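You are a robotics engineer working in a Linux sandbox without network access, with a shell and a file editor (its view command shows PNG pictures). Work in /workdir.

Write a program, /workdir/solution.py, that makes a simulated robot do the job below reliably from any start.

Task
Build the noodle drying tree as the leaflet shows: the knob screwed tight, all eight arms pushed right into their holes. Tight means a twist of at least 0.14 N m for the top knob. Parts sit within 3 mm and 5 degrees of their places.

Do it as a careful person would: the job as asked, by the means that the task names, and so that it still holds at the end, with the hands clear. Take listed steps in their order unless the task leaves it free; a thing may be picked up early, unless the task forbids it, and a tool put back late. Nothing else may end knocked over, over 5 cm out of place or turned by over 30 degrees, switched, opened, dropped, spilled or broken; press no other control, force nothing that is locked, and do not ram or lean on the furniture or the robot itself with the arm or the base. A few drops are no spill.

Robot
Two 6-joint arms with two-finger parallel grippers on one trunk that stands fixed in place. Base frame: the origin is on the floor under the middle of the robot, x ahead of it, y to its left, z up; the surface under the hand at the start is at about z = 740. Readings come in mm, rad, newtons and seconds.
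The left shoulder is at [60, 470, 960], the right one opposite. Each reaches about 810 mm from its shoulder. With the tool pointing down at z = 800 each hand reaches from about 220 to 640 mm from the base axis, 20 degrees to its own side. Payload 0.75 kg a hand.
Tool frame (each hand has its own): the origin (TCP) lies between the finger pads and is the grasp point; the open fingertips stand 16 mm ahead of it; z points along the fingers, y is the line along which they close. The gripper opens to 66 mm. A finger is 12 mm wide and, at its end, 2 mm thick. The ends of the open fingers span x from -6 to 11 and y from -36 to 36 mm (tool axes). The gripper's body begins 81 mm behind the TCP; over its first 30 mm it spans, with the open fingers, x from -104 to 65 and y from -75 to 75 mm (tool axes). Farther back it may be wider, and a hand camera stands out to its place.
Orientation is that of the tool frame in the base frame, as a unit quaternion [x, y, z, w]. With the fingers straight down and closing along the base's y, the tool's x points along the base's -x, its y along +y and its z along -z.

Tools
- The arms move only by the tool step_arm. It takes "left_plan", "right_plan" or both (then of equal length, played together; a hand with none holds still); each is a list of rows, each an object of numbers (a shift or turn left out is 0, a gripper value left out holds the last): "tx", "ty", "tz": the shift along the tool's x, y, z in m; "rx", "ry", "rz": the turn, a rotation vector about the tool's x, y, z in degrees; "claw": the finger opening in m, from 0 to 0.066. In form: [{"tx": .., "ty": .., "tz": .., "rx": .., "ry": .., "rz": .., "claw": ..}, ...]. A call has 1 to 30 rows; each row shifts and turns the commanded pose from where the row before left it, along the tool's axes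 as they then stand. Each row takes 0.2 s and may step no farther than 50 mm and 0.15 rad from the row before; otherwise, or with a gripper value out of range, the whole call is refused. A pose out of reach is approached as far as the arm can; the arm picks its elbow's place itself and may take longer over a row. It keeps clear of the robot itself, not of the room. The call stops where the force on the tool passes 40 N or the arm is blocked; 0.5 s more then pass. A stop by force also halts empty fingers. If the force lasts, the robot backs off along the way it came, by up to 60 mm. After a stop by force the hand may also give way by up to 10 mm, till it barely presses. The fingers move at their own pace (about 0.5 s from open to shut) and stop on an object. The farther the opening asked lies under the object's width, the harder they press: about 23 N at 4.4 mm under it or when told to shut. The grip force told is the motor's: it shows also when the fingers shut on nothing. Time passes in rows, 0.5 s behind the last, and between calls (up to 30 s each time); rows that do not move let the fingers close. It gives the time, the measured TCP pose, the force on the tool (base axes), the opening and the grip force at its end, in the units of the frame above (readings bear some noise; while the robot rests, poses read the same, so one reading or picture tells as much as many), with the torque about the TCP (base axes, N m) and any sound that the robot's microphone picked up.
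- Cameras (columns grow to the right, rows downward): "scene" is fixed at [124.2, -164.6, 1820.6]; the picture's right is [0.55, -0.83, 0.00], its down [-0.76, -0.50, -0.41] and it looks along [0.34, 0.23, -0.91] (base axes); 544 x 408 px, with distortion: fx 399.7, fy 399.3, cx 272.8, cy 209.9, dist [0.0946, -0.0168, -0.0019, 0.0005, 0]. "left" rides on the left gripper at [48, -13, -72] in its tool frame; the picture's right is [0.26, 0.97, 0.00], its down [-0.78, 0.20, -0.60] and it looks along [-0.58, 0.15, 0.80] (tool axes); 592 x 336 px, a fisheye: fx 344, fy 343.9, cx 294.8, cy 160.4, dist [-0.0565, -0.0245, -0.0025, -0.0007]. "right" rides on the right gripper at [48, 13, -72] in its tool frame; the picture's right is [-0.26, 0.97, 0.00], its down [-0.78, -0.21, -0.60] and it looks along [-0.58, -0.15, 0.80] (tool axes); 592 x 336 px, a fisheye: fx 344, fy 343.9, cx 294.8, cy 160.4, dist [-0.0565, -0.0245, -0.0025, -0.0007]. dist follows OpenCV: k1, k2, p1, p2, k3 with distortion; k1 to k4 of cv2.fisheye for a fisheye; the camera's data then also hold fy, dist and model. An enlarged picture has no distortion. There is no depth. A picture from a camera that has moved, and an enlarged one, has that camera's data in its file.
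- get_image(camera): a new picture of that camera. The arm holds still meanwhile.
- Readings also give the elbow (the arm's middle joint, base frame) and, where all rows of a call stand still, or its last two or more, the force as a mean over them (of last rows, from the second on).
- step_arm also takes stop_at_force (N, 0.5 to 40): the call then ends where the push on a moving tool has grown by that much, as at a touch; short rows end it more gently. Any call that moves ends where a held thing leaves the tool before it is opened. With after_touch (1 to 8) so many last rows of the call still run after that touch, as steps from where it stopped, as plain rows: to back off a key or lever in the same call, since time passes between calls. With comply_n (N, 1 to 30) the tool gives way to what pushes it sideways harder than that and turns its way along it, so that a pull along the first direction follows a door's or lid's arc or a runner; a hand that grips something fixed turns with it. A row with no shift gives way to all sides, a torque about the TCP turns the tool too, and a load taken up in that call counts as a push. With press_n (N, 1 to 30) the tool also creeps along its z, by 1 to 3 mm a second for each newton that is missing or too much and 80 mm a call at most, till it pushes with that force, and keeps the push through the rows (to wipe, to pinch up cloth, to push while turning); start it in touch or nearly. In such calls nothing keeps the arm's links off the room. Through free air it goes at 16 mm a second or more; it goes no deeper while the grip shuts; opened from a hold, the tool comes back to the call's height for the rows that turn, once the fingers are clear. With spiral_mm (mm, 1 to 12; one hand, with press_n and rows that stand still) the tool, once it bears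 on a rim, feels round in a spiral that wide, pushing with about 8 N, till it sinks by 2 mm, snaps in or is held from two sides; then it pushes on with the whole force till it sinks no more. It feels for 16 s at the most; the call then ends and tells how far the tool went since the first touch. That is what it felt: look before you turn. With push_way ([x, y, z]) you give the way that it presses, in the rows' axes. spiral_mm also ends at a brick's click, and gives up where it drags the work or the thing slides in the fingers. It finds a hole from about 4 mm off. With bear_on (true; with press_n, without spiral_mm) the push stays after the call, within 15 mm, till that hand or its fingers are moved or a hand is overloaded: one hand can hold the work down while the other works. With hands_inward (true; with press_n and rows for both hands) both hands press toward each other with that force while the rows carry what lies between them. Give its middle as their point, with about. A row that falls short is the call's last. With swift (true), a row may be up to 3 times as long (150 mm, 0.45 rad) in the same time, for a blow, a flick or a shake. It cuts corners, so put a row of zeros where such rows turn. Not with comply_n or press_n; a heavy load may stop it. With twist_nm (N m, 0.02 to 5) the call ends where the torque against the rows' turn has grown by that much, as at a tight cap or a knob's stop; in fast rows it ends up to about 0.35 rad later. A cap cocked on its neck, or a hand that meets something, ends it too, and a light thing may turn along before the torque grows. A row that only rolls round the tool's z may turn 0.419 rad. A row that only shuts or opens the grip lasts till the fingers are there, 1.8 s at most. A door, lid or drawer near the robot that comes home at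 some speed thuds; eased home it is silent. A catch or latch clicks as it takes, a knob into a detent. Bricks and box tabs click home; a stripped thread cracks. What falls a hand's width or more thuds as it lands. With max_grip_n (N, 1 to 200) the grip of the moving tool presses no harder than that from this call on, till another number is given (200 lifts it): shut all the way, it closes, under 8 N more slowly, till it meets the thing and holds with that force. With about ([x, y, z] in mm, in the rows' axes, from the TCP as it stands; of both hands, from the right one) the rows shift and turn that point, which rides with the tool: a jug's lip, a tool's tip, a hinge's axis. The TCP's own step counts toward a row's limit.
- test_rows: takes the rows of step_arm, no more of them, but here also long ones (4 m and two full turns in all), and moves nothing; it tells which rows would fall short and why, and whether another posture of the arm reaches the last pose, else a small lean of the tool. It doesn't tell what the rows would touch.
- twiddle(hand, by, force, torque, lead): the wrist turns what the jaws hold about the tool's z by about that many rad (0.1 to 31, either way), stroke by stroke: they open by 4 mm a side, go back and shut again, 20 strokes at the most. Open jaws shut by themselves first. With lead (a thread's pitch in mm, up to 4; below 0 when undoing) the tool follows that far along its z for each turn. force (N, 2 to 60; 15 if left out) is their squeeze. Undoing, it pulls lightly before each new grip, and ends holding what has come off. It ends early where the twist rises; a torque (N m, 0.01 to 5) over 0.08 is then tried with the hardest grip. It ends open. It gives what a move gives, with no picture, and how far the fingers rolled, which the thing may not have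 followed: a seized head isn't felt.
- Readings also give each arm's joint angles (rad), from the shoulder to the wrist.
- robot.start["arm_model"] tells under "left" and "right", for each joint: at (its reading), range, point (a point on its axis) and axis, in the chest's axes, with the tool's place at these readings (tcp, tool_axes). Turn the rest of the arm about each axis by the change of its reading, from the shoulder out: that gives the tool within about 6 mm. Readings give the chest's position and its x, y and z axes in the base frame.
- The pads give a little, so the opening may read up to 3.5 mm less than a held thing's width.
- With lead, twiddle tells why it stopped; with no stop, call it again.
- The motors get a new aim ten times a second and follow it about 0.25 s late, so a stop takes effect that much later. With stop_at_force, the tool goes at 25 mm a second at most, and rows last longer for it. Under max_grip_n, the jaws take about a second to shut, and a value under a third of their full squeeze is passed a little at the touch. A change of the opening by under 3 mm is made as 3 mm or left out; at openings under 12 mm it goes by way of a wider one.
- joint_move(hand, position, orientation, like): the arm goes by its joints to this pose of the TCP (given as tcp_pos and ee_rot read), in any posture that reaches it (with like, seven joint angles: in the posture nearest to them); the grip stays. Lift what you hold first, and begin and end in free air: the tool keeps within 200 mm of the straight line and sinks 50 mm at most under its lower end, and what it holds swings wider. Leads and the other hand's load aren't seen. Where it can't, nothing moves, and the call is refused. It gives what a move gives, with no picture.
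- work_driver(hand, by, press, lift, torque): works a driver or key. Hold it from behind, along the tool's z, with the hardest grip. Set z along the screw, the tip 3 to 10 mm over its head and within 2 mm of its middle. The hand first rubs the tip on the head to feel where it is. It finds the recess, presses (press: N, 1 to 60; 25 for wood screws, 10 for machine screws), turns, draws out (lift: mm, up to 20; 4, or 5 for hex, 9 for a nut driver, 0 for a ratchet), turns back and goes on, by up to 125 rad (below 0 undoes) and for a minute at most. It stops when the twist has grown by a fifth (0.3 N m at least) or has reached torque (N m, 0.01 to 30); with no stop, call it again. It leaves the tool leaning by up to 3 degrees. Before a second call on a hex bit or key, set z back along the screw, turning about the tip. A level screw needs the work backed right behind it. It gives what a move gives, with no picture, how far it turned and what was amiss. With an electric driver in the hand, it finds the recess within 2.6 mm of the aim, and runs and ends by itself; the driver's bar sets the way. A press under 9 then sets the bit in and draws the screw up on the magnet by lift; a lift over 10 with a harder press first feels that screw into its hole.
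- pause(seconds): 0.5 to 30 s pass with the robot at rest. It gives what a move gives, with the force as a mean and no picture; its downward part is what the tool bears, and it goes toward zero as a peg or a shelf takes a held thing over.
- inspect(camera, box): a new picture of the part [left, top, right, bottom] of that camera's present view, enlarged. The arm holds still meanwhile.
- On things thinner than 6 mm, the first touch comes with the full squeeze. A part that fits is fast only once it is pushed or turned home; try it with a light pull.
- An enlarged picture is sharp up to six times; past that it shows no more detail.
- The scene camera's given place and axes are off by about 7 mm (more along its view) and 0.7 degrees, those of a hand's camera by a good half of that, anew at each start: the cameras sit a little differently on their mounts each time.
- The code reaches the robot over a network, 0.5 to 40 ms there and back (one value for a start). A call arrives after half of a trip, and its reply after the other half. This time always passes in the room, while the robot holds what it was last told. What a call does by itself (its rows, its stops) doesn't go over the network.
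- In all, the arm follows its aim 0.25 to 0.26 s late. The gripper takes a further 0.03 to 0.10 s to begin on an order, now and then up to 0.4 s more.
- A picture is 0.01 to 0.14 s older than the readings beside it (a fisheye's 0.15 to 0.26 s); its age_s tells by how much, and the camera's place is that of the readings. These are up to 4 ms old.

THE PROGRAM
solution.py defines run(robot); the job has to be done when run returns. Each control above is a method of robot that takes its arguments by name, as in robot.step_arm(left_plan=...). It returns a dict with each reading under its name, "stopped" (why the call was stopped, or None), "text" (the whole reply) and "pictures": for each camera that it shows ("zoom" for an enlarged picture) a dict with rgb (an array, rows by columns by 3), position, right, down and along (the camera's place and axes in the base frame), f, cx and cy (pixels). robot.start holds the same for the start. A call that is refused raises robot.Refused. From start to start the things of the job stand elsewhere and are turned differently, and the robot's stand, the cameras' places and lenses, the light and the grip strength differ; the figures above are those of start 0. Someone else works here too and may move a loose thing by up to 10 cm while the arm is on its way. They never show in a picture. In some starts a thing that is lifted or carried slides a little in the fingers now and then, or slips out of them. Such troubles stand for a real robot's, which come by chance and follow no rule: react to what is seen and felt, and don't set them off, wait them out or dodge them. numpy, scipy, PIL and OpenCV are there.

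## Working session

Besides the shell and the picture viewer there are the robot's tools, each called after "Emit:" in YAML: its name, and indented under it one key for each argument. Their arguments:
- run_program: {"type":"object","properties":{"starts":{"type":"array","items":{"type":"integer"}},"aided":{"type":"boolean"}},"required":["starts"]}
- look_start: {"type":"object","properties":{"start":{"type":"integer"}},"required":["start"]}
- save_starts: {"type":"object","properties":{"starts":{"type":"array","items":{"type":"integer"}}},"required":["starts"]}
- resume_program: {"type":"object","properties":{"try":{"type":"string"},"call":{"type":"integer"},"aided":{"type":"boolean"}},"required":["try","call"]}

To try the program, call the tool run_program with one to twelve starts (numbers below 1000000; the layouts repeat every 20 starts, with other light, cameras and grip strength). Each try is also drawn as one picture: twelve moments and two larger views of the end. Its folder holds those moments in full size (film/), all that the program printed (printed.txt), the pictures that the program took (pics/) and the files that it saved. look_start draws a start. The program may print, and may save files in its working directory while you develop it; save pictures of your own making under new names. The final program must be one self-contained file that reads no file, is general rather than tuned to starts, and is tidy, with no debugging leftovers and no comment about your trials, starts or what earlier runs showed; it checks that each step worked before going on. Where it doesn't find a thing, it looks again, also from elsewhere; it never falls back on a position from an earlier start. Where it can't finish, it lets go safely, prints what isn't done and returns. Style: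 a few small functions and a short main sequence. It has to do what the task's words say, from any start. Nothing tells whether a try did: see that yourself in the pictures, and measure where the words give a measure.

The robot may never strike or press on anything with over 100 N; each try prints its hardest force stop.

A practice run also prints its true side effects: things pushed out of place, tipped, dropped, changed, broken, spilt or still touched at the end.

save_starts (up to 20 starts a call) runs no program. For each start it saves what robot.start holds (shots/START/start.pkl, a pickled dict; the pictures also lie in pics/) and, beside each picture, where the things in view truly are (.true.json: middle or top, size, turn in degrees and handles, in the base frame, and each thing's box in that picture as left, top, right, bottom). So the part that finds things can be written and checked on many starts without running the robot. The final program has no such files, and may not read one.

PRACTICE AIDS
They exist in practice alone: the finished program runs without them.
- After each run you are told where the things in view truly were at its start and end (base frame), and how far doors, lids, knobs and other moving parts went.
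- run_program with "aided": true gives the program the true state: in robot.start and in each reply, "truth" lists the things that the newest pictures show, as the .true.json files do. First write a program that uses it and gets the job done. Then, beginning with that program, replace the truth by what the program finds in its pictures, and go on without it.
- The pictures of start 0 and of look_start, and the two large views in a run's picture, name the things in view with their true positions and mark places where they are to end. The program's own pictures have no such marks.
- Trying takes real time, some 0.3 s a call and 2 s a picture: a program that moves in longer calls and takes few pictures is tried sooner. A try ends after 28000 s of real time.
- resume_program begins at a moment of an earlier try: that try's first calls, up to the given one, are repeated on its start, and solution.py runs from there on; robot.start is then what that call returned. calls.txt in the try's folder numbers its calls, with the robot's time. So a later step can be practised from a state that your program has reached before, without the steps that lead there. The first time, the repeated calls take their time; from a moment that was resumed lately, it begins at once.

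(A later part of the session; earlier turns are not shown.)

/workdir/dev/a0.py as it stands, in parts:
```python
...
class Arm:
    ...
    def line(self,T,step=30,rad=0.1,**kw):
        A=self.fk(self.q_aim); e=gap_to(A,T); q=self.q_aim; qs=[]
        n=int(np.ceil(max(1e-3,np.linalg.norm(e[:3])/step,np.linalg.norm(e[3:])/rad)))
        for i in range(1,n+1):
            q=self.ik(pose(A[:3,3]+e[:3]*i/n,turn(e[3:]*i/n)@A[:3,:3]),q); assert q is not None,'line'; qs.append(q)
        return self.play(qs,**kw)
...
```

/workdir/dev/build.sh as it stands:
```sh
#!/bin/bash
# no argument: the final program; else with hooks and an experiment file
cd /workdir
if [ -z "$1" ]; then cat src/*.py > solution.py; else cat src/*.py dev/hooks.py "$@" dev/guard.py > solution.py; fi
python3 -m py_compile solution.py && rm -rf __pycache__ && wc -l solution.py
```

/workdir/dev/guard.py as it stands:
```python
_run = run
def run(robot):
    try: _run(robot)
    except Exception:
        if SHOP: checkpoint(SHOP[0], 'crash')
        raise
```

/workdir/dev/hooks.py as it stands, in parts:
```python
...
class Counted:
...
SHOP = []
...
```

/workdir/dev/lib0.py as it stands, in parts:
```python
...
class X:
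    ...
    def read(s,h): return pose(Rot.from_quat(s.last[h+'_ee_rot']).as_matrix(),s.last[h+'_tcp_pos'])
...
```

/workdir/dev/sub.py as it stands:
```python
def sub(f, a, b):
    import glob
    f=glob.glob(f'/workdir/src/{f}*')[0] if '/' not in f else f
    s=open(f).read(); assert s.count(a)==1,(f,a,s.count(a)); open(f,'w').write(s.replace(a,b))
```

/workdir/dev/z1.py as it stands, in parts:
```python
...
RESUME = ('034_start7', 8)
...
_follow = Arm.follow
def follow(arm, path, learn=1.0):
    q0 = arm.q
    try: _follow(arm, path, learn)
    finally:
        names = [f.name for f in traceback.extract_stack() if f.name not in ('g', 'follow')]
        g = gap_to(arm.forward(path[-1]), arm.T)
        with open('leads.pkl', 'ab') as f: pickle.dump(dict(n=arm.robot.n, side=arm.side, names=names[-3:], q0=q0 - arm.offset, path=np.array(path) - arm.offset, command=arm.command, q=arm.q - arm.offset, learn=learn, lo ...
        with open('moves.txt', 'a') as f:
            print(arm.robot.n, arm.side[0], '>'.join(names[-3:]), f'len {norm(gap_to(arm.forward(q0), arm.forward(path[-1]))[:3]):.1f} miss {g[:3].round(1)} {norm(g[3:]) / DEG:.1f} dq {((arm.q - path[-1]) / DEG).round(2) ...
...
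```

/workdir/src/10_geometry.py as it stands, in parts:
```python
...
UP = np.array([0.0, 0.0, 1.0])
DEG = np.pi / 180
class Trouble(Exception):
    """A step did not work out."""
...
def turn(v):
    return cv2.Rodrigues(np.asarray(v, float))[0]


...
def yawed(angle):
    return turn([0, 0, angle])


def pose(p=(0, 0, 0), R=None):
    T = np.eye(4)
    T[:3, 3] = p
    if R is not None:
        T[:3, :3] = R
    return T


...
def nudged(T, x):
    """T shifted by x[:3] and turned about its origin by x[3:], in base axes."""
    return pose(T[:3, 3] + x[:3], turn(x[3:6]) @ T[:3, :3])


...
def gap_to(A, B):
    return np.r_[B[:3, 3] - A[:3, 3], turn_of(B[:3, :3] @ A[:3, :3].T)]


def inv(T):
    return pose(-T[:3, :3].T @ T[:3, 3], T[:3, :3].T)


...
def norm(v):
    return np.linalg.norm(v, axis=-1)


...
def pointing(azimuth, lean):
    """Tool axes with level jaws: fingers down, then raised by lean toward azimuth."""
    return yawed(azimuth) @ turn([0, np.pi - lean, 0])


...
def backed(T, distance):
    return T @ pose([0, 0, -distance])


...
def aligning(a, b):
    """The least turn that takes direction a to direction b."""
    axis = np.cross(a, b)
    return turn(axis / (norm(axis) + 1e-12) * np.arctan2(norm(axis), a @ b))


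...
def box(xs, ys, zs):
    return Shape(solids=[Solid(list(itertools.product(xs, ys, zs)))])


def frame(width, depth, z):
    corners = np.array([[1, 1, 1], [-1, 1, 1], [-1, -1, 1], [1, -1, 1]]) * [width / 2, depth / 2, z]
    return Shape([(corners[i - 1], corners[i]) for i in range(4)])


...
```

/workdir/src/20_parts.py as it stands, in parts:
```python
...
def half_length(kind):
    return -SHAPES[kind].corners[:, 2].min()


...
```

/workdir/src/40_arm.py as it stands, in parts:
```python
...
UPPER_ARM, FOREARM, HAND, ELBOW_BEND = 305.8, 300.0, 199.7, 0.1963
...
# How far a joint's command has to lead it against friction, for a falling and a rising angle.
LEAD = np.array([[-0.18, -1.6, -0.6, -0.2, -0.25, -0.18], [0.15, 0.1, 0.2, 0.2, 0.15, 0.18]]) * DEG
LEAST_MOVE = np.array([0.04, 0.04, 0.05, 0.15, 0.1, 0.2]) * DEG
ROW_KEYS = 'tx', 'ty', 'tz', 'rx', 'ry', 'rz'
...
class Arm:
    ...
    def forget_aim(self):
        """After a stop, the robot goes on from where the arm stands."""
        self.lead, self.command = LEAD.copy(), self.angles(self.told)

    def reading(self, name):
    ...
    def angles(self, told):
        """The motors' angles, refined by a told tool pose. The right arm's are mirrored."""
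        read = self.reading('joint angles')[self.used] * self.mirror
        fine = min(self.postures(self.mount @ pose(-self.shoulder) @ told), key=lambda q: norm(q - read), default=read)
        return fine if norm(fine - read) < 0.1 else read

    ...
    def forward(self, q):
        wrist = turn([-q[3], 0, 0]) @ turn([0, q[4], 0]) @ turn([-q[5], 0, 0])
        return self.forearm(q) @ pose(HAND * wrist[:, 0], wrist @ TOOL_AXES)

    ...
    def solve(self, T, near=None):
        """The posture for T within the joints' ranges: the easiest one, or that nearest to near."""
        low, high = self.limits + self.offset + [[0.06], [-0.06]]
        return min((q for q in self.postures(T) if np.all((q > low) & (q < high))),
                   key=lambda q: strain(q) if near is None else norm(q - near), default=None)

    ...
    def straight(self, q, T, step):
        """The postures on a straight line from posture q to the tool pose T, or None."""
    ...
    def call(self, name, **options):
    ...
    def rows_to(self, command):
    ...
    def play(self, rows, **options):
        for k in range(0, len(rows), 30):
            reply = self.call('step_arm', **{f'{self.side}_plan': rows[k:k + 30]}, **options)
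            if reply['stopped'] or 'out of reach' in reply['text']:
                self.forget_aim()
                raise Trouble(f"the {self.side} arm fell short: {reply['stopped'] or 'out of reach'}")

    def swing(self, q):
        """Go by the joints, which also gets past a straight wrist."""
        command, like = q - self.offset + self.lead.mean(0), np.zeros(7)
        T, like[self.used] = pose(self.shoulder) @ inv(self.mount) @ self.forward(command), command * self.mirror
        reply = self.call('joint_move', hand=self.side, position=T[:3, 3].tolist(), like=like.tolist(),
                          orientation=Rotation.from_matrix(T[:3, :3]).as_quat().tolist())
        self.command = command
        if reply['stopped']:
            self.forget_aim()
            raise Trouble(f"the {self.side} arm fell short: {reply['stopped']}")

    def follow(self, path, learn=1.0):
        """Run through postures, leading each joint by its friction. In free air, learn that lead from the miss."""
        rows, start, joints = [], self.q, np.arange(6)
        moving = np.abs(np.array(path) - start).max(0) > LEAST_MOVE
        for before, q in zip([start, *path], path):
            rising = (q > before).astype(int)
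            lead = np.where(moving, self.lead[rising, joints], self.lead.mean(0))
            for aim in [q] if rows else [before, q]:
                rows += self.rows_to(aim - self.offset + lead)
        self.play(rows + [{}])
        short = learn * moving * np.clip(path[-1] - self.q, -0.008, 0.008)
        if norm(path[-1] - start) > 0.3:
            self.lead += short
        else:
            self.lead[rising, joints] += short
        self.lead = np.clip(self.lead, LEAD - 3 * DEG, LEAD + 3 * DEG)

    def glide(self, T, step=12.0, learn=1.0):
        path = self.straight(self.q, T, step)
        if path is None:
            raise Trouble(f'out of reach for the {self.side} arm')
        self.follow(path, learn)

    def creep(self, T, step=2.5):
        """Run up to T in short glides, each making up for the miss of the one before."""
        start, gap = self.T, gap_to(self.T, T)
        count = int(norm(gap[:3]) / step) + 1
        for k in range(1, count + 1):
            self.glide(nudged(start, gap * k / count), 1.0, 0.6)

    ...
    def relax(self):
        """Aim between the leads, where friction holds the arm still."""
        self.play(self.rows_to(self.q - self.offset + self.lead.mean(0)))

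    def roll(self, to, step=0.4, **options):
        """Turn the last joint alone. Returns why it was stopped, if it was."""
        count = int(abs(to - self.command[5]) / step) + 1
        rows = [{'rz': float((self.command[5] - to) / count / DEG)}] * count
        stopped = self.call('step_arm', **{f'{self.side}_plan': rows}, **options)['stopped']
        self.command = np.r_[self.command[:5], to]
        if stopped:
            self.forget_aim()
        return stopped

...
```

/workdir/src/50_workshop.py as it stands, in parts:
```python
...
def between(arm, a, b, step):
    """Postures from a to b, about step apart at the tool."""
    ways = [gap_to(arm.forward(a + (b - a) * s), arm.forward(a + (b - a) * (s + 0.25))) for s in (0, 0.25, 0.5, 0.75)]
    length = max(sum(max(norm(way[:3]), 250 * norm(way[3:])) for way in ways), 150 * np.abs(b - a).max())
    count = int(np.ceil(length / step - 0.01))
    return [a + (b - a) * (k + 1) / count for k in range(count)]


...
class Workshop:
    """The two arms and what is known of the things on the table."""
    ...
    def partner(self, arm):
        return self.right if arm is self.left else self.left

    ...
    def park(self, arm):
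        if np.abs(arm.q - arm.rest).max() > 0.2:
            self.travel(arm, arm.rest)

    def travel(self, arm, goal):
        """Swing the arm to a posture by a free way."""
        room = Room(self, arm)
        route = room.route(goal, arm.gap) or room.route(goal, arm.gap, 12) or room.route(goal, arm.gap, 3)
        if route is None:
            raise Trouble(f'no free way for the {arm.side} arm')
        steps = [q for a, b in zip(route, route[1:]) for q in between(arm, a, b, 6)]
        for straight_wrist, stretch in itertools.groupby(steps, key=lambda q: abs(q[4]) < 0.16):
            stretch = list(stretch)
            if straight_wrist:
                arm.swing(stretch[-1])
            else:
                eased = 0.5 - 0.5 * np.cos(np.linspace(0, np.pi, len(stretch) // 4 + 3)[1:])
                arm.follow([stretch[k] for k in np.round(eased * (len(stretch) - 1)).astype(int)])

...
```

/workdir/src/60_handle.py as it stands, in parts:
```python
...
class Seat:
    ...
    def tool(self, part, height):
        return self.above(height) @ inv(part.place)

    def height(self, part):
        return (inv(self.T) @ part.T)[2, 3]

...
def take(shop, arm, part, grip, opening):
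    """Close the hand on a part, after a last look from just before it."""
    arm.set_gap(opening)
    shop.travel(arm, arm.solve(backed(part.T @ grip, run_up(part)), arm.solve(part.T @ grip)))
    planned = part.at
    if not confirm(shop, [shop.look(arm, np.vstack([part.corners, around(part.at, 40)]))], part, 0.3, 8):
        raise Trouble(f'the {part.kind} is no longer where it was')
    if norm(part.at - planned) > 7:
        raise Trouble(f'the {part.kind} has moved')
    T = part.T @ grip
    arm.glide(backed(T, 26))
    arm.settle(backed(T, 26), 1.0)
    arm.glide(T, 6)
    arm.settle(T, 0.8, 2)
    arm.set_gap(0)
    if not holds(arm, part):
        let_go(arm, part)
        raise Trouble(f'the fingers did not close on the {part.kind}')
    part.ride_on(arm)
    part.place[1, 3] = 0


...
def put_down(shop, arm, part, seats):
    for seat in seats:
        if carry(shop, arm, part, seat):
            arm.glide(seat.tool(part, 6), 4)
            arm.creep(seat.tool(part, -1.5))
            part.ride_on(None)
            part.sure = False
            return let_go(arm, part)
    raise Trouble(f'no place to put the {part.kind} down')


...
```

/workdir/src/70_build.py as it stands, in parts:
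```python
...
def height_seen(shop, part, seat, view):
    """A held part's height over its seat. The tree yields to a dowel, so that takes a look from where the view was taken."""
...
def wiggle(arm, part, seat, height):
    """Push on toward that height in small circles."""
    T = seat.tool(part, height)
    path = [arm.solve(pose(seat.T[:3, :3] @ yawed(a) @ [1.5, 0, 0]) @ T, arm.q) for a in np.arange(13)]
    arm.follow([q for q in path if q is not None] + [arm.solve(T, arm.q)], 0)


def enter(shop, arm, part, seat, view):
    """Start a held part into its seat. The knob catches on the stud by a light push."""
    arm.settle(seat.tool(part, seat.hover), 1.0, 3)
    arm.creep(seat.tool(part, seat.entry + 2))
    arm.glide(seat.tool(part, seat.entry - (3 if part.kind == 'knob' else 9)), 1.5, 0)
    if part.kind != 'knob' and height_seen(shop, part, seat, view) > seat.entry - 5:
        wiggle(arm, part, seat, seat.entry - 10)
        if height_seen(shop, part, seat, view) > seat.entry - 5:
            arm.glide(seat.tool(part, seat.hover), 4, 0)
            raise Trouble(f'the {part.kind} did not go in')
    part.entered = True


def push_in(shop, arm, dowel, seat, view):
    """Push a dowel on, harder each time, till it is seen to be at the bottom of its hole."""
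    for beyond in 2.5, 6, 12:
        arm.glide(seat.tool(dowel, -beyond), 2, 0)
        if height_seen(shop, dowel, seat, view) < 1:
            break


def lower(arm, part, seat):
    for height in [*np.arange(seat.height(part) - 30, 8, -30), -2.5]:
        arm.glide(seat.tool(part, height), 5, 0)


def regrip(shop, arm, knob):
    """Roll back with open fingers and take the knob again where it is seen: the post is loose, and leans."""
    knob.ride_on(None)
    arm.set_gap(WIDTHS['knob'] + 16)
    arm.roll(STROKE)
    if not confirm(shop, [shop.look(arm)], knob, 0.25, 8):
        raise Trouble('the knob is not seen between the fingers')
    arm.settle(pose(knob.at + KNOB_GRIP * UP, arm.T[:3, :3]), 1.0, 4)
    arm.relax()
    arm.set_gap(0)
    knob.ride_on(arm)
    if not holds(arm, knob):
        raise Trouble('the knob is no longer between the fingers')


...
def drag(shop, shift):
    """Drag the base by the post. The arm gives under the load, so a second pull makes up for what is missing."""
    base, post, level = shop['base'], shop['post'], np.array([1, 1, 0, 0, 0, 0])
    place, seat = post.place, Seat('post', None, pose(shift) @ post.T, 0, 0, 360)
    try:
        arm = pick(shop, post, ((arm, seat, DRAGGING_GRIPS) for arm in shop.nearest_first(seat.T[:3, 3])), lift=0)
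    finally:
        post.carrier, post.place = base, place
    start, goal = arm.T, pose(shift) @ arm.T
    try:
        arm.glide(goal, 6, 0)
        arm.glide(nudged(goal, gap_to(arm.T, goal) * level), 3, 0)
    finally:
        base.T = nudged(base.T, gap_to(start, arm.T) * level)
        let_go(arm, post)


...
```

```bash
cd /workdir && cat > dev/x21.py <<'EOF'
def run(robot):
    shop = Workshop(Counted(robot)); SHOP[:] = [shop]
    shop.keep_out = [(box((150, 1100), (-600, 750), (740, 870)) + box((600, 1100), (-600, 750), (870, 1020)), np.eye(4))]
    span = np.array([0.8, 2.8, 1.6, 1.0, 1.0, 1.0]) * DEG
    def band(tag):
        mid, E = arm.command.copy(), []
        for sign in -1, 1, -1, 1:
            arm.play(arm.rows_to(mid + sign * span * 0.5) + arm.rows_to(mid + sign * span * 0.8) + arm.rows_to(mid + sign * span) + [{}] * 2)
            E.append((arm.command - arm.q) / DEG)
        E = np.array(E); arm.play(arm.rows_to(mid))
        print(f'{arm.side[0]} {tag:6s} c', E.mean(0), 'h', (E[1::2] - E[::2]).mean(0)[:3] / 2, 'q', arm.q[1:3])
    for arm in shop.right, shop.left:
        shop.park(shop.partner(arm)); s = arm.sign
        Q = [arm.solve(pose(p, pointing(s * a, l))) for p, a, l in (((300, s * 450, 1000), 0, 0.2), ((450, s * 50, 950), -0.8, 0.8), ((370, s * 57, 1000), -0.8, 0))]
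        for q in Q:
            arm.play([r for p in between(arm, arm.command, q, 25) for r in arm.rows_to(p)]); band('rows')
        arm.relax(); T = arm.T
        r = arm.roll(arm.command[5] - 2, 0.3, twist_nm=0.02); print(str(r)[:50], gap_to(T, arm.T)[:3]); arm.call('pause', seconds=2); print(gap_to(T, arm.T)[:3])
        band('stop'); arm.lead *= 0; arm.swing(arm.q); band('swing'); arm.lead = LEAD.copy()
EOF
dev/build.sh dev/x21.py
```

```text
1886 solution.py
```

Emit:
run_program:
  starts: [7,12]
  aided: true

```text
start 7: the program ran to its end; ended at 118 s after 67 calls; force stops 0; side effects: none; picture: runs/040_start7/film.png
truly, at the start (base frame, mm): weighted tree base middle [572.0, -11.0, 756.0], turned 144.0 degrees; square post middle [487.0, 390.0, 765.0], turned -90.0 degrees; long sleeve middle [367.0, 349.0, 798.0], turned 87.0 degrees; dark hub middle [431.0, 260.0, 760.0], turned 168.0 degrees; short sleeve middle [654.0, 261.0, 760.0], turned 123.0 degrees; red hub middle [383.0, 126.0, 759.0], turned 163.0 degrees; thick washer middle [513.0, 324.0, 752.0], turned -22.0 degrees; dowel arm middle [488.0, -175.0, 762.0], turned 1.0 degrees; dowel arm middle [489.0, -210.0, 762.0], turned 1.0 degrees; dowel arm middle [490.0, -245.0, 762.0], turned 1.0 degrees; dowel arm middle [490.0, -280.0, 762.0], turned 1.0 degrees; dowel arm middle [491.0, -315.0, 762.0], turned 1.0 degrees; dowel arm middle [491.0, -350.0, 762.0], turned 1.0 degrees; dowel arm middle [492.0, -385.0, 762.0], turned 1.0 degrees; dowel arm middle [492.0, -420.0, 762.0], turned 1.0 degrees; top knob middle [505.0, 176.0, 762.0], turned 38.0 degrees
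truly, at the end (base frame, mm): weighted tree base middle [572.0, -11.0, 756.0], turned 144.0 degrees; square post middle [487.0, 390.0, 765.0], turned -90.0 degrees; long sleeve middle [367.0, 349.0, 798.0], turned 87.0 degrees; dark hub middle [431.0, 260.0, 760.0], turned 168.0 degrees; short sleeve middle [654.0, 261.0, 760.0], turned 123.0 degrees; red hub middle [383.0, 126.0, 759.0], turned 163.0 degrees; thick washer middle [513.0, 324.0, 752.0], turned -22.0 degrees; dowel arm middle [488.0, -175.0, 762.0], turned 1.0 degrees; dowel arm middle [489.0, -210.0, 762.0], turned 1.0 degrees; dowel arm middle [490.0, -245.0, 762.0], turned 1.0 degrees; dowel arm middle [490.0, -280.0, 762.0], turned 1.0 degrees; dowel arm middle [491.0, -315.0, 762.0], turned 1.0 degrees; dowel arm middle [491.0, -350.0, 762.0], turned 1.0 degrees; dowel arm middle [492.0, -385.0, 762.0], turned 1.0 degrees; dowel arm middle [492.0, -420.0, 762.0], turned 1.0 degrees; top knob middle [505.0, 176.0, 762.0], turned 38.0 degrees
r rows   c [-0.43  0.44 -0.29  0.67 -0.13 -0.55] h [0.21 0.59 0.48] q [-0.5   2.28]
r rows   c [ 0.07 -0.45  0.02 -0.74 -0.47  0.84] h [0.16 1.17 0.31] q [0.38 1.68]
r rows   c [ 0.09 -0.66  0.1  -0.25 -0.21  0.17] h [ 0.12  1.34 -0.04] q [0.63 0.9 ]
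None [0.2 0.2 0.9]
[0.  0.1 1.1]
r stop   c [ 0.07 -0.68  0.24 -0.18 -0.36  0.27] h [0.19 1.2  0.31] q [0.65 0.9 ]
r swing  c [ 0.03 -1.45 -0.44 -0.03  0.18  0.05] h [0.1  0.93 0.63] q [0.7  0.93]
l rows   c [ 0.46  0.38 -0.55 -0.75  0.3   0.43] h [-0.03  0.58  0.3 ] q [-0.5   2.28]
l rows   c [-0.02 -0.43 -0.13  0.57 -0.12 -0.48] h [0.21 1.05 0.22] q [0.39 1.67]
l rows   c [ 0.03 -0.85  0.16  0.24 -0.29 -0.06] h [0.18 1.11 0.24] q [0.62 0.91]
None [-0.5 -0.2 -0.1]
[-0.5 -0.2 -0.3]
l stop   c [ 0.02 -0.62 -0.14  0.19  0.06  0.01] h [0.09 1.18 0.24] q [0.64 0.92]
l swing  c [-0.04 -1.55 -0.32  0.13 -0.05  0.07] h [0.13 1.21 0.04] q [0.68 0.95]

start 12: the program ran to its end; ended at 119 s after 67 calls; force stops 0; side effects: none; picture: runs/040_start12/film.png
truly, at the start (base frame, mm): weighted tree base middle [586.0, 35.0, 756.0], turned -167.0 degrees; square post middle [489.0, 414.0, 765.0], turned -92.0 degrees; long sleeve middle [442.0, 477.0, 790.0], turned -80.0 degrees; dark hub middle [418.0, 351.0, 760.0], turned -178.0 degrees; short sleeve middle [715.0, 238.0, 760.0], turned 148.0 degrees; red hub middle [355.0, 237.0, 760.0], turned 176.0 degrees; thick washer middle [571.0, 349.0, 752.0], turned 20.0 degrees; dowel arm middle [466.0, -136.0, 762.0], turned -13.0 degrees; dowel arm middle [458.0, -171.0, 762.0], turned -13.0 degrees; dowel arm middle [450.0, -205.0, 762.0], turned -13.0 degrees; dowel arm middle [442.0, -239.0, 762.0], turned -13.0 degrees; dowel arm middle [434.0, -273.0, 762.0], turned -13.0 degrees; dowel arm middle [427.0, -307.0, 762.0], turned -13.0 degrees; dowel arm middle [419.0, -341.0, 762.0], turned -13.0 degrees; dowel arm middle [411.0, -375.0, 762.0], turned -13.0 degrees; top knob middle [428.0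, 208.0, 762.0], turned -166.0 degrees
truly, at the end (base frame, mm): weighted tree base middle [586.0, 35.0, 756.0], turned -167.0 degrees; square post middle [489.0, 414.0, 765.0], turned -92.0 degrees; long sleeve middle [442.0, 477.0, 790.0], turned -80.0 degrees; dark hub middle [418.0, 351.0, 760.0], turned -178.0 degrees; short sleeve middle [715.0, 238.0, 760.0], turned 148.0 degrees; red hub middle [355.0, 237.0, 760.0], turned 176.0 degrees; thick washer middle [571.0, 349.0, 752.0], turned 20.0 degrees; dowel arm middle [466.0, -136.0, 762.0], turned -13.0 degrees; dowel arm middle [458.0, -171.0, 762.0], turned -13.0 degrees; dowel arm middle [450.0, -205.0, 762.0], turned -13.0 degrees; dowel arm middle [442.0, -239.0, 762.0], turned -13.0 degrees; dowel arm middle [434.0, -273.0, 762.0], turned -13.0 degrees; dowel arm middle [427.0, -307.0, 762.0], turned -13.0 degrees; dowel arm middle [419.0, -341.0, 762.0], turned -13.0 degrees; dowel arm middle [411.0, -375.0, 762.0], turned -13.0 degrees; top knob middle [428.0, 208.0, 762.0], turned -166.0 degrees
r rows   c [-1.01  0.37 -0.61  1.35  0.28 -1.28] h [0.25 0.62 0.31] q [-0.5   2.28]
r rows   c [ 0.15 -0.41  0.33  0.03 -0.5   0.15] h [0.06 1.06 0.52] q [0.38 1.68]
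r rows   c [-0.03 -0.2  -0.34 -0.    0.14  0.08] h [0.26 0.97 0.45] q [0.63 0.89]
None [ 0.3  0.4 -1. ]
[ 0.2  0.3 -1.2]
r stop   c [ 0.08 -0.26 -0.15 -0.06  0.14  0.21] h [0.26 1.06 0.39] q [0.64 0.9 ]
r swing  c [-0.01 -1.57 -0.11  0.07 -0.01 -0.1 ] h [0.16 1.17 0.25] q [0.7 0.9]
l rows   c [ 0.54  0.42 -0.51 -0.77  0.13  0.72] h [-0.05  0.52  0.59] q [-0.5   2.27]
l rows   c [ 0.01 -0.62 -0.01  0.18 -0.19 -0.05] h [0.02 1.11 0.36] q [0.39 1.68]
l rows   c [ 0.01 -0.85  0.08  0.28  0.14 -0.07] h [0.22 1.04 0.53] q [0.64 0.89]
None [-1.7  0.1  0. ]
[-2.  -0.3  0.2]
l stop   c [ 0.07 -0.96  0.44  0.3  -0.36 -0.09] h [ 0.13  1.18 -0.05] q [0.67 0.91]
l swing  c [-0.13 -1.31 -0.75  0.14  0.23 -0.15] h [0.12 1.24 0.39] q [0.72 0.92]
```

```bash
cd /workdir && cp -r src bak/src3 && python3 - <<'EOF'
import sys; sys.path.insert(0,'dev')
from sub import sub
sub('40','''LEAD = np.array([[-0.18, -1.6, -0.6, -0.2, -0.25, -0.18], [0.15, 0.1, 0.2, 0.2, 0.15, 0.18]]) * DEG
''','''LEAD = np.array([[-0.12, -1.8, -0.78, -0.1, -0.3, -0.15], [0.16, -0.2, -0.1, 0.15, 0.2, 0.15]]) * DEG
JITTER = np.array([0.05, 0.17, 0.12, 0.08, 0.08, 0.1]) * DEG
''')
sub('40','''        self.lead, self.command = LEAD.copy(), self.angles(self.told)
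''','''        self.extra_lead = np.zeros((2, 6))
        self.command = self.aim(self.q)

    def aim(self, q, ways=0):
        """The command that takes each joint to q as it falls (-1) or rises (1), or that holds it there (0)."""
        lead = LEAD * [1, 0.72 + np.sin(q[1] + ELBOW_BEND), 1, 1, 1, 1] + self.extra_lead
        return q - self.offset + lead.mean(0) + ways * (lead[1] - lead[0]) / 2
''')
s=open('src/40_arm.py').read()
a=s.index('    def swing(self'); b=s.index('    def roll(self')
s=s[:a]+'''    def swing(self, q):
        """Go by the joints. This gets past a straight wrist, and ends the drift that relative rows build up."""
        self.extra_lead, like = np.zeros((2, 6)), np.zeros(7)
        self.command = self.aim(q)
        T, like[self.used] = pose(self.shoulder) @ inv(self.mount) @ self.forward(self.command), self.command * self.mirror
        reply = self.call('joint_move', hand=self.side, position=T[:3, 3].tolist(), like=like.tolist(),
                          orientation=Rotation.from_matrix(T[:3, :3]).as_quat().tolist())
        if reply['stopped']:
            self.forget_aim()
            raise Trouble(f"the {self.side} arm fell short: {reply['stopped']}")

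    def follow(self, path, learn=0.0):
        """Run through postures, leading each joint by its friction. In free air, learn that lead from the miss."""
        rows, start = [], self.q
        moving = np.abs(np.array(path) - start).max(0) > LEAST_MOVE
        for before, q in zip([start, *path], path):
            ways = moving * np.sign(q - before)
            for p in [q] if rows else [before, q]:
                rows += self.rows_to(self.aim(p, ways))
        self.play(rows + [{}] * 2)
        self.extra_lead += learn * np.array([ways < 0, ways > 0]) * np.clip(path[-1] - self.q, -0.01, 0.01)

    def glide(self, T, step=12.0):
        path = self.straight(self.q, T, step)
        if path is None:
            raise Trouble(f'out of reach for the {self.side} arm')
        self.follow(path)

    def settle(self, T, tip=np.eye(4), tries=8):
        """Bring the tool to T by short moves; what counts is the place of the tip, a pose in the tool's frame.

        A stiff joint jumps as it starts, so it is held wherever the others can make up for it.
        """
        def miss(q):
            return gap_to(np.eye(4), inv(T @ tip) @ self.forward(q) @ tip) * [1, 1, 0.4, 50, 50, 50]

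        for k in range(tries):
            q, options = self.q, []
            J = np.transpose([miss(q + 1e-4 * step) - miss(q) for step in np.eye(6)]) / 1e-4
            for free in itertools.product([1], (0, 1), (0, 1), [1], [1], [1]):
                change = -np.linalg.solve((J * free).T @ (J * free) + 100 * np.eye(6), (J * free).T @ miss(q))
                options.append((np.hypot(norm(miss(q + change)), np.linalg.norm(J * free * JITTER)), change))
            expected, change = min(options, key=lambda option: option[0])
            if norm(miss(q)) < expected + 0.1 * k:
                break
            self.follow([q + change * share for share in (0.5, 1)], 0.5)

    def creep(self, T, tip=np.eye(4), step=2.5):
        """Run up to T in short moves, each making up for the miss of the one before."""
        start, gap = self.T, gap_to(self.T, T)
        count = int(norm(gap[:3]) / step) + 1
        for k in range(1, count + 1):
            self.settle(nudged(start, gap * k / count), tip, 1)

    def relax(self):
        """Aim between the leads, where friction holds the arm still."""
        self.play(self.rows_to(self.aim(self.q)))

'''+s[b:]
open('src/40_arm.py','w').write(s)
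sub('50','''        steps = [q for a, b in zip(route''','''        arm.swing(arm.q)
        steps = [q for a, b in zip(route''')
EOF
cat > dev/x22.py <<'EOF'
def run(robot):
    shop = Workshop(Counted(robot)); SHOP[:] = [shop]
    shop.keep_out = [(box((150, 1100), (-600, 750), (740, 850)) + box((600, 1100), (-600, 750), (870, 1020)), np.eye(4))]
    rng = np.random.default_rng(1); out = open('res.txt', 'w'); S = {}
    for arm in shop.right, shop.left:
        shop.park(shop.partner(arm)); s = arm.sign
        cases = [('hub', pose([370, -s * 30, 1000], pointing(-s * 0.9, 0.75)), turn([0, 0, 0]), 12),
                 ('knob', pose([370, s * 57, 1010], pointing(-s * 0.9, 0)), turn([0, 0, 0]), 20),
                 ('dowelR', pose([330, s * 120, 930], pointing(-s * 0.9, 0.5)), aligning(UP, yawed(-s * 0.9) @ [-1, 0, 0]), 90),
                 ('dowelT', pose([400, s * 60, 930], pointing(-s * 0.9 + 1.57, -0.4)), aligning(UP, yawed(-s * 0.9 + 1.57) @ [-1, 0, 0]), 90)]
        for name, T, R, L in cases * 2:
            tip = inv(T) @ backed(pose(T[:3, 3], R), L); axis = R[:, 2]
            def err(G): return (inv(G @ tip) @ arm.T @ tip)[:3, 3], norm(gap_to(G, arm.T)[3:]) / DEG
            q = arm.solve(T)
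            if q is None: print('no', name); continue
            shop.travel(arm, q); e0 = err(T)[0]
            G = pose(rng.normal(0, 1.5, 3)) @ T; n = shop.robot.n
            arm.settle(G, tip); e, a = err(G); line = f'{arm.side[0]} {name} travel {e0} settle n={shop.robot.n - n} {e} {a:.1f} creep'
            S.setdefault(name + ' settle', []).append(norm(e[:2])); S.setdefault(name + ' n', []).append(shop.robot.n - n)
            for k in range(1, 7):
                H = pose(-2.5 * k * axis) @ G; arm.settle(H, tip, 1); e, a = err(H); line += f' {norm(e[:2]):.1f}/{e[2]:.1f}/{a:.1f}'; S.setdefault(name + ' creep', []).append(norm(e[:2]))
            print(line, file=out)
    for k, v in S.items(): print(k, f'mean {np.mean(v):.2f} max {np.max(v):.2f}')
EOF
dev/build.sh dev/x22.py
```

```text
1904 solution.py
```

Emit:
run_program:
  starts: [7]
  aided: true

```text
start 7: the program ran to its end; ended at 266 s after 147 calls; force stops 0; side effects: none; picture: runs/041_start7/film.png
truly, at the start (base frame, mm): weighted tree base middle [572.0, -11.0, 756.0], turned 144.0 degrees; square post middle [487.0, 390.0, 765.0], turned -90.0 degrees; long sleeve middle [367.0, 349.0, 798.0], turned 87.0 degrees; dark hub middle [431.0, 260.0, 760.0], turned 168.0 degrees; short sleeve middle [654.0, 261.0, 760.0], turned 123.0 degrees; red hub middle [383.0, 126.0, 759.0], turned 163.0 degrees; thick washer middle [513.0, 324.0, 752.0], turned -22.0 degrees; dowel arm middle [488.0, -175.0, 762.0], turned 1.0 degrees; dowel arm middle [489.0, -210.0, 762.0], turned 1.0 degrees; dowel arm middle [490.0, -245.0, 762.0], turned 1.0 degrees; dowel arm middle [490.0, -280.0, 762.0], turned 1.0 degrees; dowel arm middle [491.0, -315.0, 762.0], turned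 1.0 degrees; dowel arm middle [491.0, -350.0, 762.0], turned 1.0 degrees; dowel arm middle [492.0, -385.0, 762.0], turned 1.0 degrees; dowel arm middle [492.0, -420.0, 762.0], turned 1.0 degrees; top knob middle [505.0, 176.0, 762.0], turned 38.0 degrees
truly, at the end (base frame, mm): weighted tree base middle [572.0, -11.0, 756.0], turned 144.0 degrees; square post middle [487.0, 390.0, 765.0], turned -90.0 degrees; long sleeve middle [367.0, 349.0, 798.0], turned 87.0 degrees; dark hub middle [431.0, 260.0, 760.0], turned 168.0 degrees; short sleeve middle [654.0, 261.0, 760.0], turned 123.0 degrees; red hub middle [383.0, 126.0, 759.0], turned 163.0 degrees; thick washer middle [513.0, 324.0, 752.0], turned -22.0 degrees; dowel arm middle [488.0, -175.0, 762.0], turned 1.0 degrees; dowel arm middle [489.0, -210.0, 762.0], turned 1.0 degrees; dowel arm middle [490.0, -245.0, 762.0], turned 1.0 degrees; dowel arm middle [490.0, -280.0, 762.0], turned 1.0 degrees; dowel arm middle [491.0, -315.0, 762.0], turned 1.0 degrees; dowel arm middle [491.0, -350.0, 762.0], turned 1.0 degrees; dowel arm middle [492.0, -385.0, 762.0], turned 1.0 degrees; dowel arm middle [492.0, -420.0, 762.0], turned 1.0 degrees; top knob middle [505.0, 176.0, 762.0], turned 38.0 degrees
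hub settle mean 0.41 max 0.57
hub n mean 1.25 max 2.00
hub creep mean 0.58 max 1.77
knob settle mean 0.23 max 0.41
knob n mean 1.25 max 2.00
knob creep mean 0.64 max 1.18
dowelR settle mean 0.59 max 0.66
dowelR n mean 1.50 max 3.00
dowelR creep mean 0.85 max 1.88
dowelT settle mean 0.38 max 0.39
dowelT n mean 2.75 max 5.00
dowelT creep mean 1.05 max 3.88
```

```bash
cd /workdir && cat runs/041_start7/res.txt
```

```text
r hub travel [-0.47 -1.17 -1.8 ] settle n=1 [-0.27 -0.17 -0.6 ] 0.4 creep 0.3/1.9/0.4 0.3/0.5/0.1 0.5/1.5/0.1 0.6/-0.4/0.3 0.9/1.6/0.3 0.6/-0.9/0.2
r knob travel [ 0.08 -0.16 -1.5 ] settle n=2 [ 0.04  0.24 -0.27] 0.3 creep 0.8/0.9/0.3 1.0/0.8/0.4 0.7/-0.4/0.2 0.7/1.3/0.2 0.9/-2.0/0.3 0.8/0.8/0.3
r dowelR travel [ 0.15  0.29 -0.81] settle n=2 [-0.04  0.55 -0.6 ] 0.2 creep 0.6/1.9/0.2 0.6/4.4/0.2 1.5/0.9/0.3 0.7/2.0/0.3 0.6/1.3/1.0 0.6/3.8/1.0
r dowelT travel [-2.09  2.37 -0.59] settle n=5 [0.04 0.39 0.29] 0.6 creep 0.4/1.4/0.3 0.4/0.2/0.6 0.5/0.9/0.6 0.6/-0.0/0.8 1.3/0.4/0.6 0.7/0.1/1.2
r hub travel [ 0.47  0.44 -3.6 ] settle n=2 [0.29 0.44 0.32] 0.2 creep 0.2/1.6/0.3 0.8/-0.4/0.4 0.7/-0.7/0.3 0.1/1.5/0.2 0.2/-0.5/0.4 0.6/1.2/0.2
r knob travel [-0.28  0.05 -1.6 ] settle n=1 [ 0.14  0.05 -0.96] 0.3 creep 0.1/1.5/0.3 0.8/-2.9/0.3 0.6/-0.4/0.1 1.1/0.1/0.5 1.2/2.5/0.5 0.3/-0.1/0.3
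r dowelR travel [ 2.08 -0.69 -0.4 ] settle n=3 [ 0.08 -0.54  0.22] 0.4 creep 1.2/1.4/0.2 1.9/0.5/0.8 0.9/5.2/0.1 0.8/0.1/0.3 0.9/2.5/0.4 1.1/-0.0/0.3
r dowelT travel [-1.56  0.7  -0.3 ] settle n=1 [-0.37  0.07  0.47] 0.7 creep 0.6/-0.7/1.0 0.9/-0.1/0.7 1.0/0.5/1.3 0.8/0.7/1.0 1.5/-0.6/1.2 1.5/-0.4/1.5
l hub travel [0.72 1.44 0.6 ] settle n=1 [-0.47  0.32 -1.04] 0.3 creep 0.6/1.5/0.3 1.2/0.4/0.3 0.4/-0.1/0.5 0.3/1.3/0.1 0.5/-1.0/0.4 0.5/1.5/0.4
l knob travel [ 0.57 -1.27 -0.1 ] settle n=2 [-0.41 -0.05 -1.93] 0.5 creep 0.4/0.6/0.5 0.6/-2.4/0.6 0.2/-0.0/0.6 0.7/1.0/0.4 0.9/-1.3/0.6 0.6/1.9/0.7
l dowelR travel [ 1.19  0.82 -0.96] settle n=0 [ 0.4  -0.53  2.32] 0.1 creep 1.6/2.1/0.4 1.1/3.8/0.7 1.7/0.1/0.5 0.4/4.5/0.5 0.6/-0.7/0.5 1.2/1.6/0.4
l dowelT travel [3.47 1.8  0.58] settle n=2 [-0.31 -0.22 -0.64] 0.9 creep 0.2/0.2/0.8 3.9/1.1/1.2 3.5/-0.3/1.5 0.8/-1.5/1.3 0.9/0.1/1.4 1.0/-0.1/1.5
l hub travel [-0.17 -0.78 -3.5 ] settle n=1 [-0.1   0.19 -0.65] 0.4 creep 0.2/1.8/0.4 0.9/1.1/0.4 1.8/-2.1/0.2 0.5/-0.2/0.4 0.5/0.9/0.3 0.7/0.4/0.4
l knob travel [ 0.28 -1.84 -0.7 ] settle n=0 [0.12 0.   0.32] 0.3 creep 1.1/3.3/0.3 0.9/-2.6/0.1 0.3/-0.1/0.2 0.3/-0.8/0.2 0.3/1.7/0.2 0.2/1.2/0.4
l dowelR travel [ 1.05  1.89 -0.34] settle n=1 [ 0.28 -0.53 -0.1 ] 0.4 creep 0.6/2.4/0.4 0.2/0.4/0.3 0.2/2.9/0.3 0.4/0.7/0.3 0.4/3.2/0.3 0.5/0.6/0.2
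l dowelT travel [ 4.01  2.09 -0.45] settle n=3 [ 0.19 -0.31  0.52] 0.4 creep 0.3/-0.5/0.4 0.8/-0.2/0.6 1.3/-0.0/0.6 1.2/-0.1/0.8 0.6/-1.6/1.1 0.6/0.9/1.1
```

```bash
cd /workdir && python3 - <<'EOF'
import sys; sys.path.insert(0,'dev')
from sub import sub
s=open('src/40_arm.py').read()
a=s.index('    def creep(self'); b=s.index('    def relax(self')
s=s[:a]+s[b:]
open('src/40_arm.py','w').write(s)
sub('40','''    def settle(self, T, tip=np.eye(4), tries=8):
        """Bring the tool to T by short moves; what counts is the place of the tip, a pose in the tool's frame.

        A stiff joint jumps as it starts, so it is held wherever the others can make up for it.
        """''','''    def settle(self, T, tries=6, tip=np.eye(4), along=1.0):
        """Bring the tool to T by short moves. The miss counts at the tip, a pose in the tool's frame; along weighs its z.

        A stiff joint jumps as it starts, so it is held wherever the others can make up for it.
        """''')
sub('40','[1, 1, 0.4, 50, 50, 50]','[1, 1, along, 50, 50, 50]')
sub('60','''    arm.settle(backed(T, 26), 1.0)
    arm.glide(T, 6)
    arm.settle(T, 0.8, 2)
''','''    arm.settle(backed(T, 26), 3, along=0.4)
    arm.glide(backed(T, 3), 6)
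    arm.settle(T)
''')
sub('60','''            arm.creep(seat.tool(part, -1.5))
''','''            for height in 2, -1.5:
                arm.settle(seat.tool(part, height), 1)
''')
sub('60','''    def height(self, part):''','''    def close_in(self, part, height, tries):
        """Settle a held part at that height, with its leading end in line."""
        part.carrier.settle(self.tool(part, height), tries, backed(part.place, half_length(part.kind)), 0.4)

    def height(self, part):''')
sub('70','''    arm.settle(seat.tool(part, seat.hover), 1.0, 3)
    arm.creep(seat.tool(part, seat.entry + 2))
    arm.glide(seat.tool(part, seat.entry - (3 if part.kind == 'knob' else 9)), 1.5, 0)
    if part.kind != 'knob' and height_seen(shop, part, seat, view) > seat.entry - 5:
        wiggle(arm, part, seat, seat.entry - 10)
        if height_seen(shop, part, seat, view) > seat.entry - 5:
            arm.glide(seat.tool(part, seat.hover), 4, 0)
            raise Trouble(f'the {part.kind} did not go in')
    part.entered = True
''','''    seat.close_in(part, seat.hover, 2)
    arm.glide(seat.tool(part, seat.entry + 6), 3)
    seat.close_in(part, seat.entry + 3.5, 8)
    seat.close_in(part, seat.entry - 3.5, 1)
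    if part.kind != 'knob':
        arm.glide(seat.tool(part, seat.entry - 9), 1.5)
        if height_seen(shop, part, seat, view) > seat.entry - 5:
            wiggle(arm, part, seat, seat.entry - 10)
            if height_seen(shop, part, seat, view) > seat.entry - 5:
                arm.glide(seat.tool(part, seat.hover), 4)
                raise Trouble(f'the {part.kind} did not go in')
    part.entered = True
''')
sub('70',"+ [arm.solve(T, arm.q)], 0)","+ [arm.solve(T, arm.q)])")
sub('70',"-beyond), 2, 0)","-beyond), 2)")
sub('70',"height), 5, 0)","height), 5)")
sub('70',"arm.T[:3, :3]), 1.0, 4)","arm.T[:3, :3]))")
sub('70',"arm.glide(goal, 6, 0)","arm.glide(goal, 6)")
sub('70',"level), 3, 0)","level), 3)")
sub('dev/z1.py',"def follow(arm, path, learn=1.0):","def follow(arm, path, learn=0.0):")
EOF
grep -n "lead\|creep\|settle" src/*.py dev/dry.py | grep -v "^src/40"; sed -n 1,45p dev/dry.py; sed -i "s/^RESUME = .*/RESUME = None/; s/^STOP_AFTER = .*/STOP_AFTER = 99/" dev/z1.py; dev/build.sh dev/z1.py
```

```text
src/60_handle.py:47:        """Settle a held part at that height, with its leading end in line."""
src/60_handle.py:48:        part.carrier.settle(self.tool(part, height), tries, backed(part.place, half_length(part.kind)), 0.4)
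src/60_handle.py:138:    arm.settle(backed(T, 26), 3, along=0.4)
src/60_handle.py:140:    arm.settle(T)
src/60_handle.py:224:                arm.settle(seat.tool(part, height), 1)
src/70_build.py:46:    """A part's leading end, and the points to have in view while it goes in."""
src/70_build.py:114:    arm.settle(pose(knob.at + KNOB_GRIP * UP, arm.T[:3, :3]))
# kinematic dry run of the build on the surveyed layouts
import os; os.environ['OPENBLAS_NUM_THREADS']='1'
exec(open('/workdir/dev/t1.py').read())
LOG=[]; V=int(os.environ.get('V',0))
def log(s):
    LOG.append(s)
    if V: sys.stdout.write(s+'\n')
Arm.q=property(lambda a:a._q); Arm.gap=property(lambda a:a._gap)
def _follow(a,path,learn=1.0):
    shop=SHOP[0]; shop.moves+=1; shop.rows+=len(path)
    if len(path)>0 and shop.check:
        room=Room(shop,a,[t for t in shop.things if level_span(t.at,a.forward(path[-1])[:3,3])<80 and abs(t.at[2]-a.forward(path[-1])[2,3])<80 and t.kind in KIT or level_span(t.at,a.T[:3,3])<80 and abs(t.at[2]-a.T[2,3])<80 and t.kind in KIT])
        c=min(room.clearance(q,a.gap) for q in list(path[::3])+[path[-1]])
        if c<0.5: log(f'!clear {a.side} {c:.1f} in {[f.name for f in traceback.extract_stack()[-5:-1]]}')
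    a._q=path[-1]
Arm.follow=_follow
def _swing(a,q): a._q=q; SHOP[0].swings+=1
Arm.swing=_swing; Arm.relax=lambda a:None
def _roll(a,to,step=0.4,**o):
    a._q=np.r_[a._q[:5],to]; a.command=a._q
    if o: SHOP[0].strokes+=1; return SHOP[0].strokes>6
Arm.roll=_roll
def _gap(a,g):
    if g==0:
        t=min((t for t in SHOP[0].things if t.kind in KIT),key=lambda t:t.shape.distance(apply(inv(t.T),[a.T[:3,3]+5*a.T[:3,2]])))
        g=WIDTHS[t.kind]-1.5
    a._gap=min(g,66)
Arm.set_gap=_gap
Arm.reading=lambda a,n:np.array([0,0,0.3])
class FV: pass
def _look(shop,arm,points=None):
    v=FV(); v.arm=arm; v.T=v.told=arm.T@arm.camera; shop.looks+=1
    if points is not None: Lens(arm.picture).window(apply(inv(v.T),points))
    return v
Workshop.look=_look
Workshop.refine=lambda shop,views,loose,shaky=(),reach=6.0:{t:1.0 for t in loose}
def spot(shop,views,kind,poses,least):
    t=Thing(kind,poses[0]); shop.things.append(t); return t
def guesses(*a): return []
def survey(shop): return True
_take,_put,_hand,_ws=take,put_down,hand_over,work_spot
def take(shop,arm,part,grip,opening):
    log(f'take {part.kind} {arm.side} lean {np.degrees(np.arccos(-grip[2,2])):.0f} h {grip[2,3]:.0f} open {opening} cpu {time.process_time():.0f}'); shop.takes.append(arm.side[0]+part.kind[:2]); return _take(shop,arm,part,grip,opening)
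def work_spot(shop):
    r=_ws(shop); s=r[0]+shop['base'].at; log(f'spot {shop["base"].at} -> {s} L {level_span(s,shop.left.shoulder):.0f} R {level_span(s,shop.right.shoulder):.0f} {[t.kind for t in r[1]]}'); return r
1971 solution.py
```

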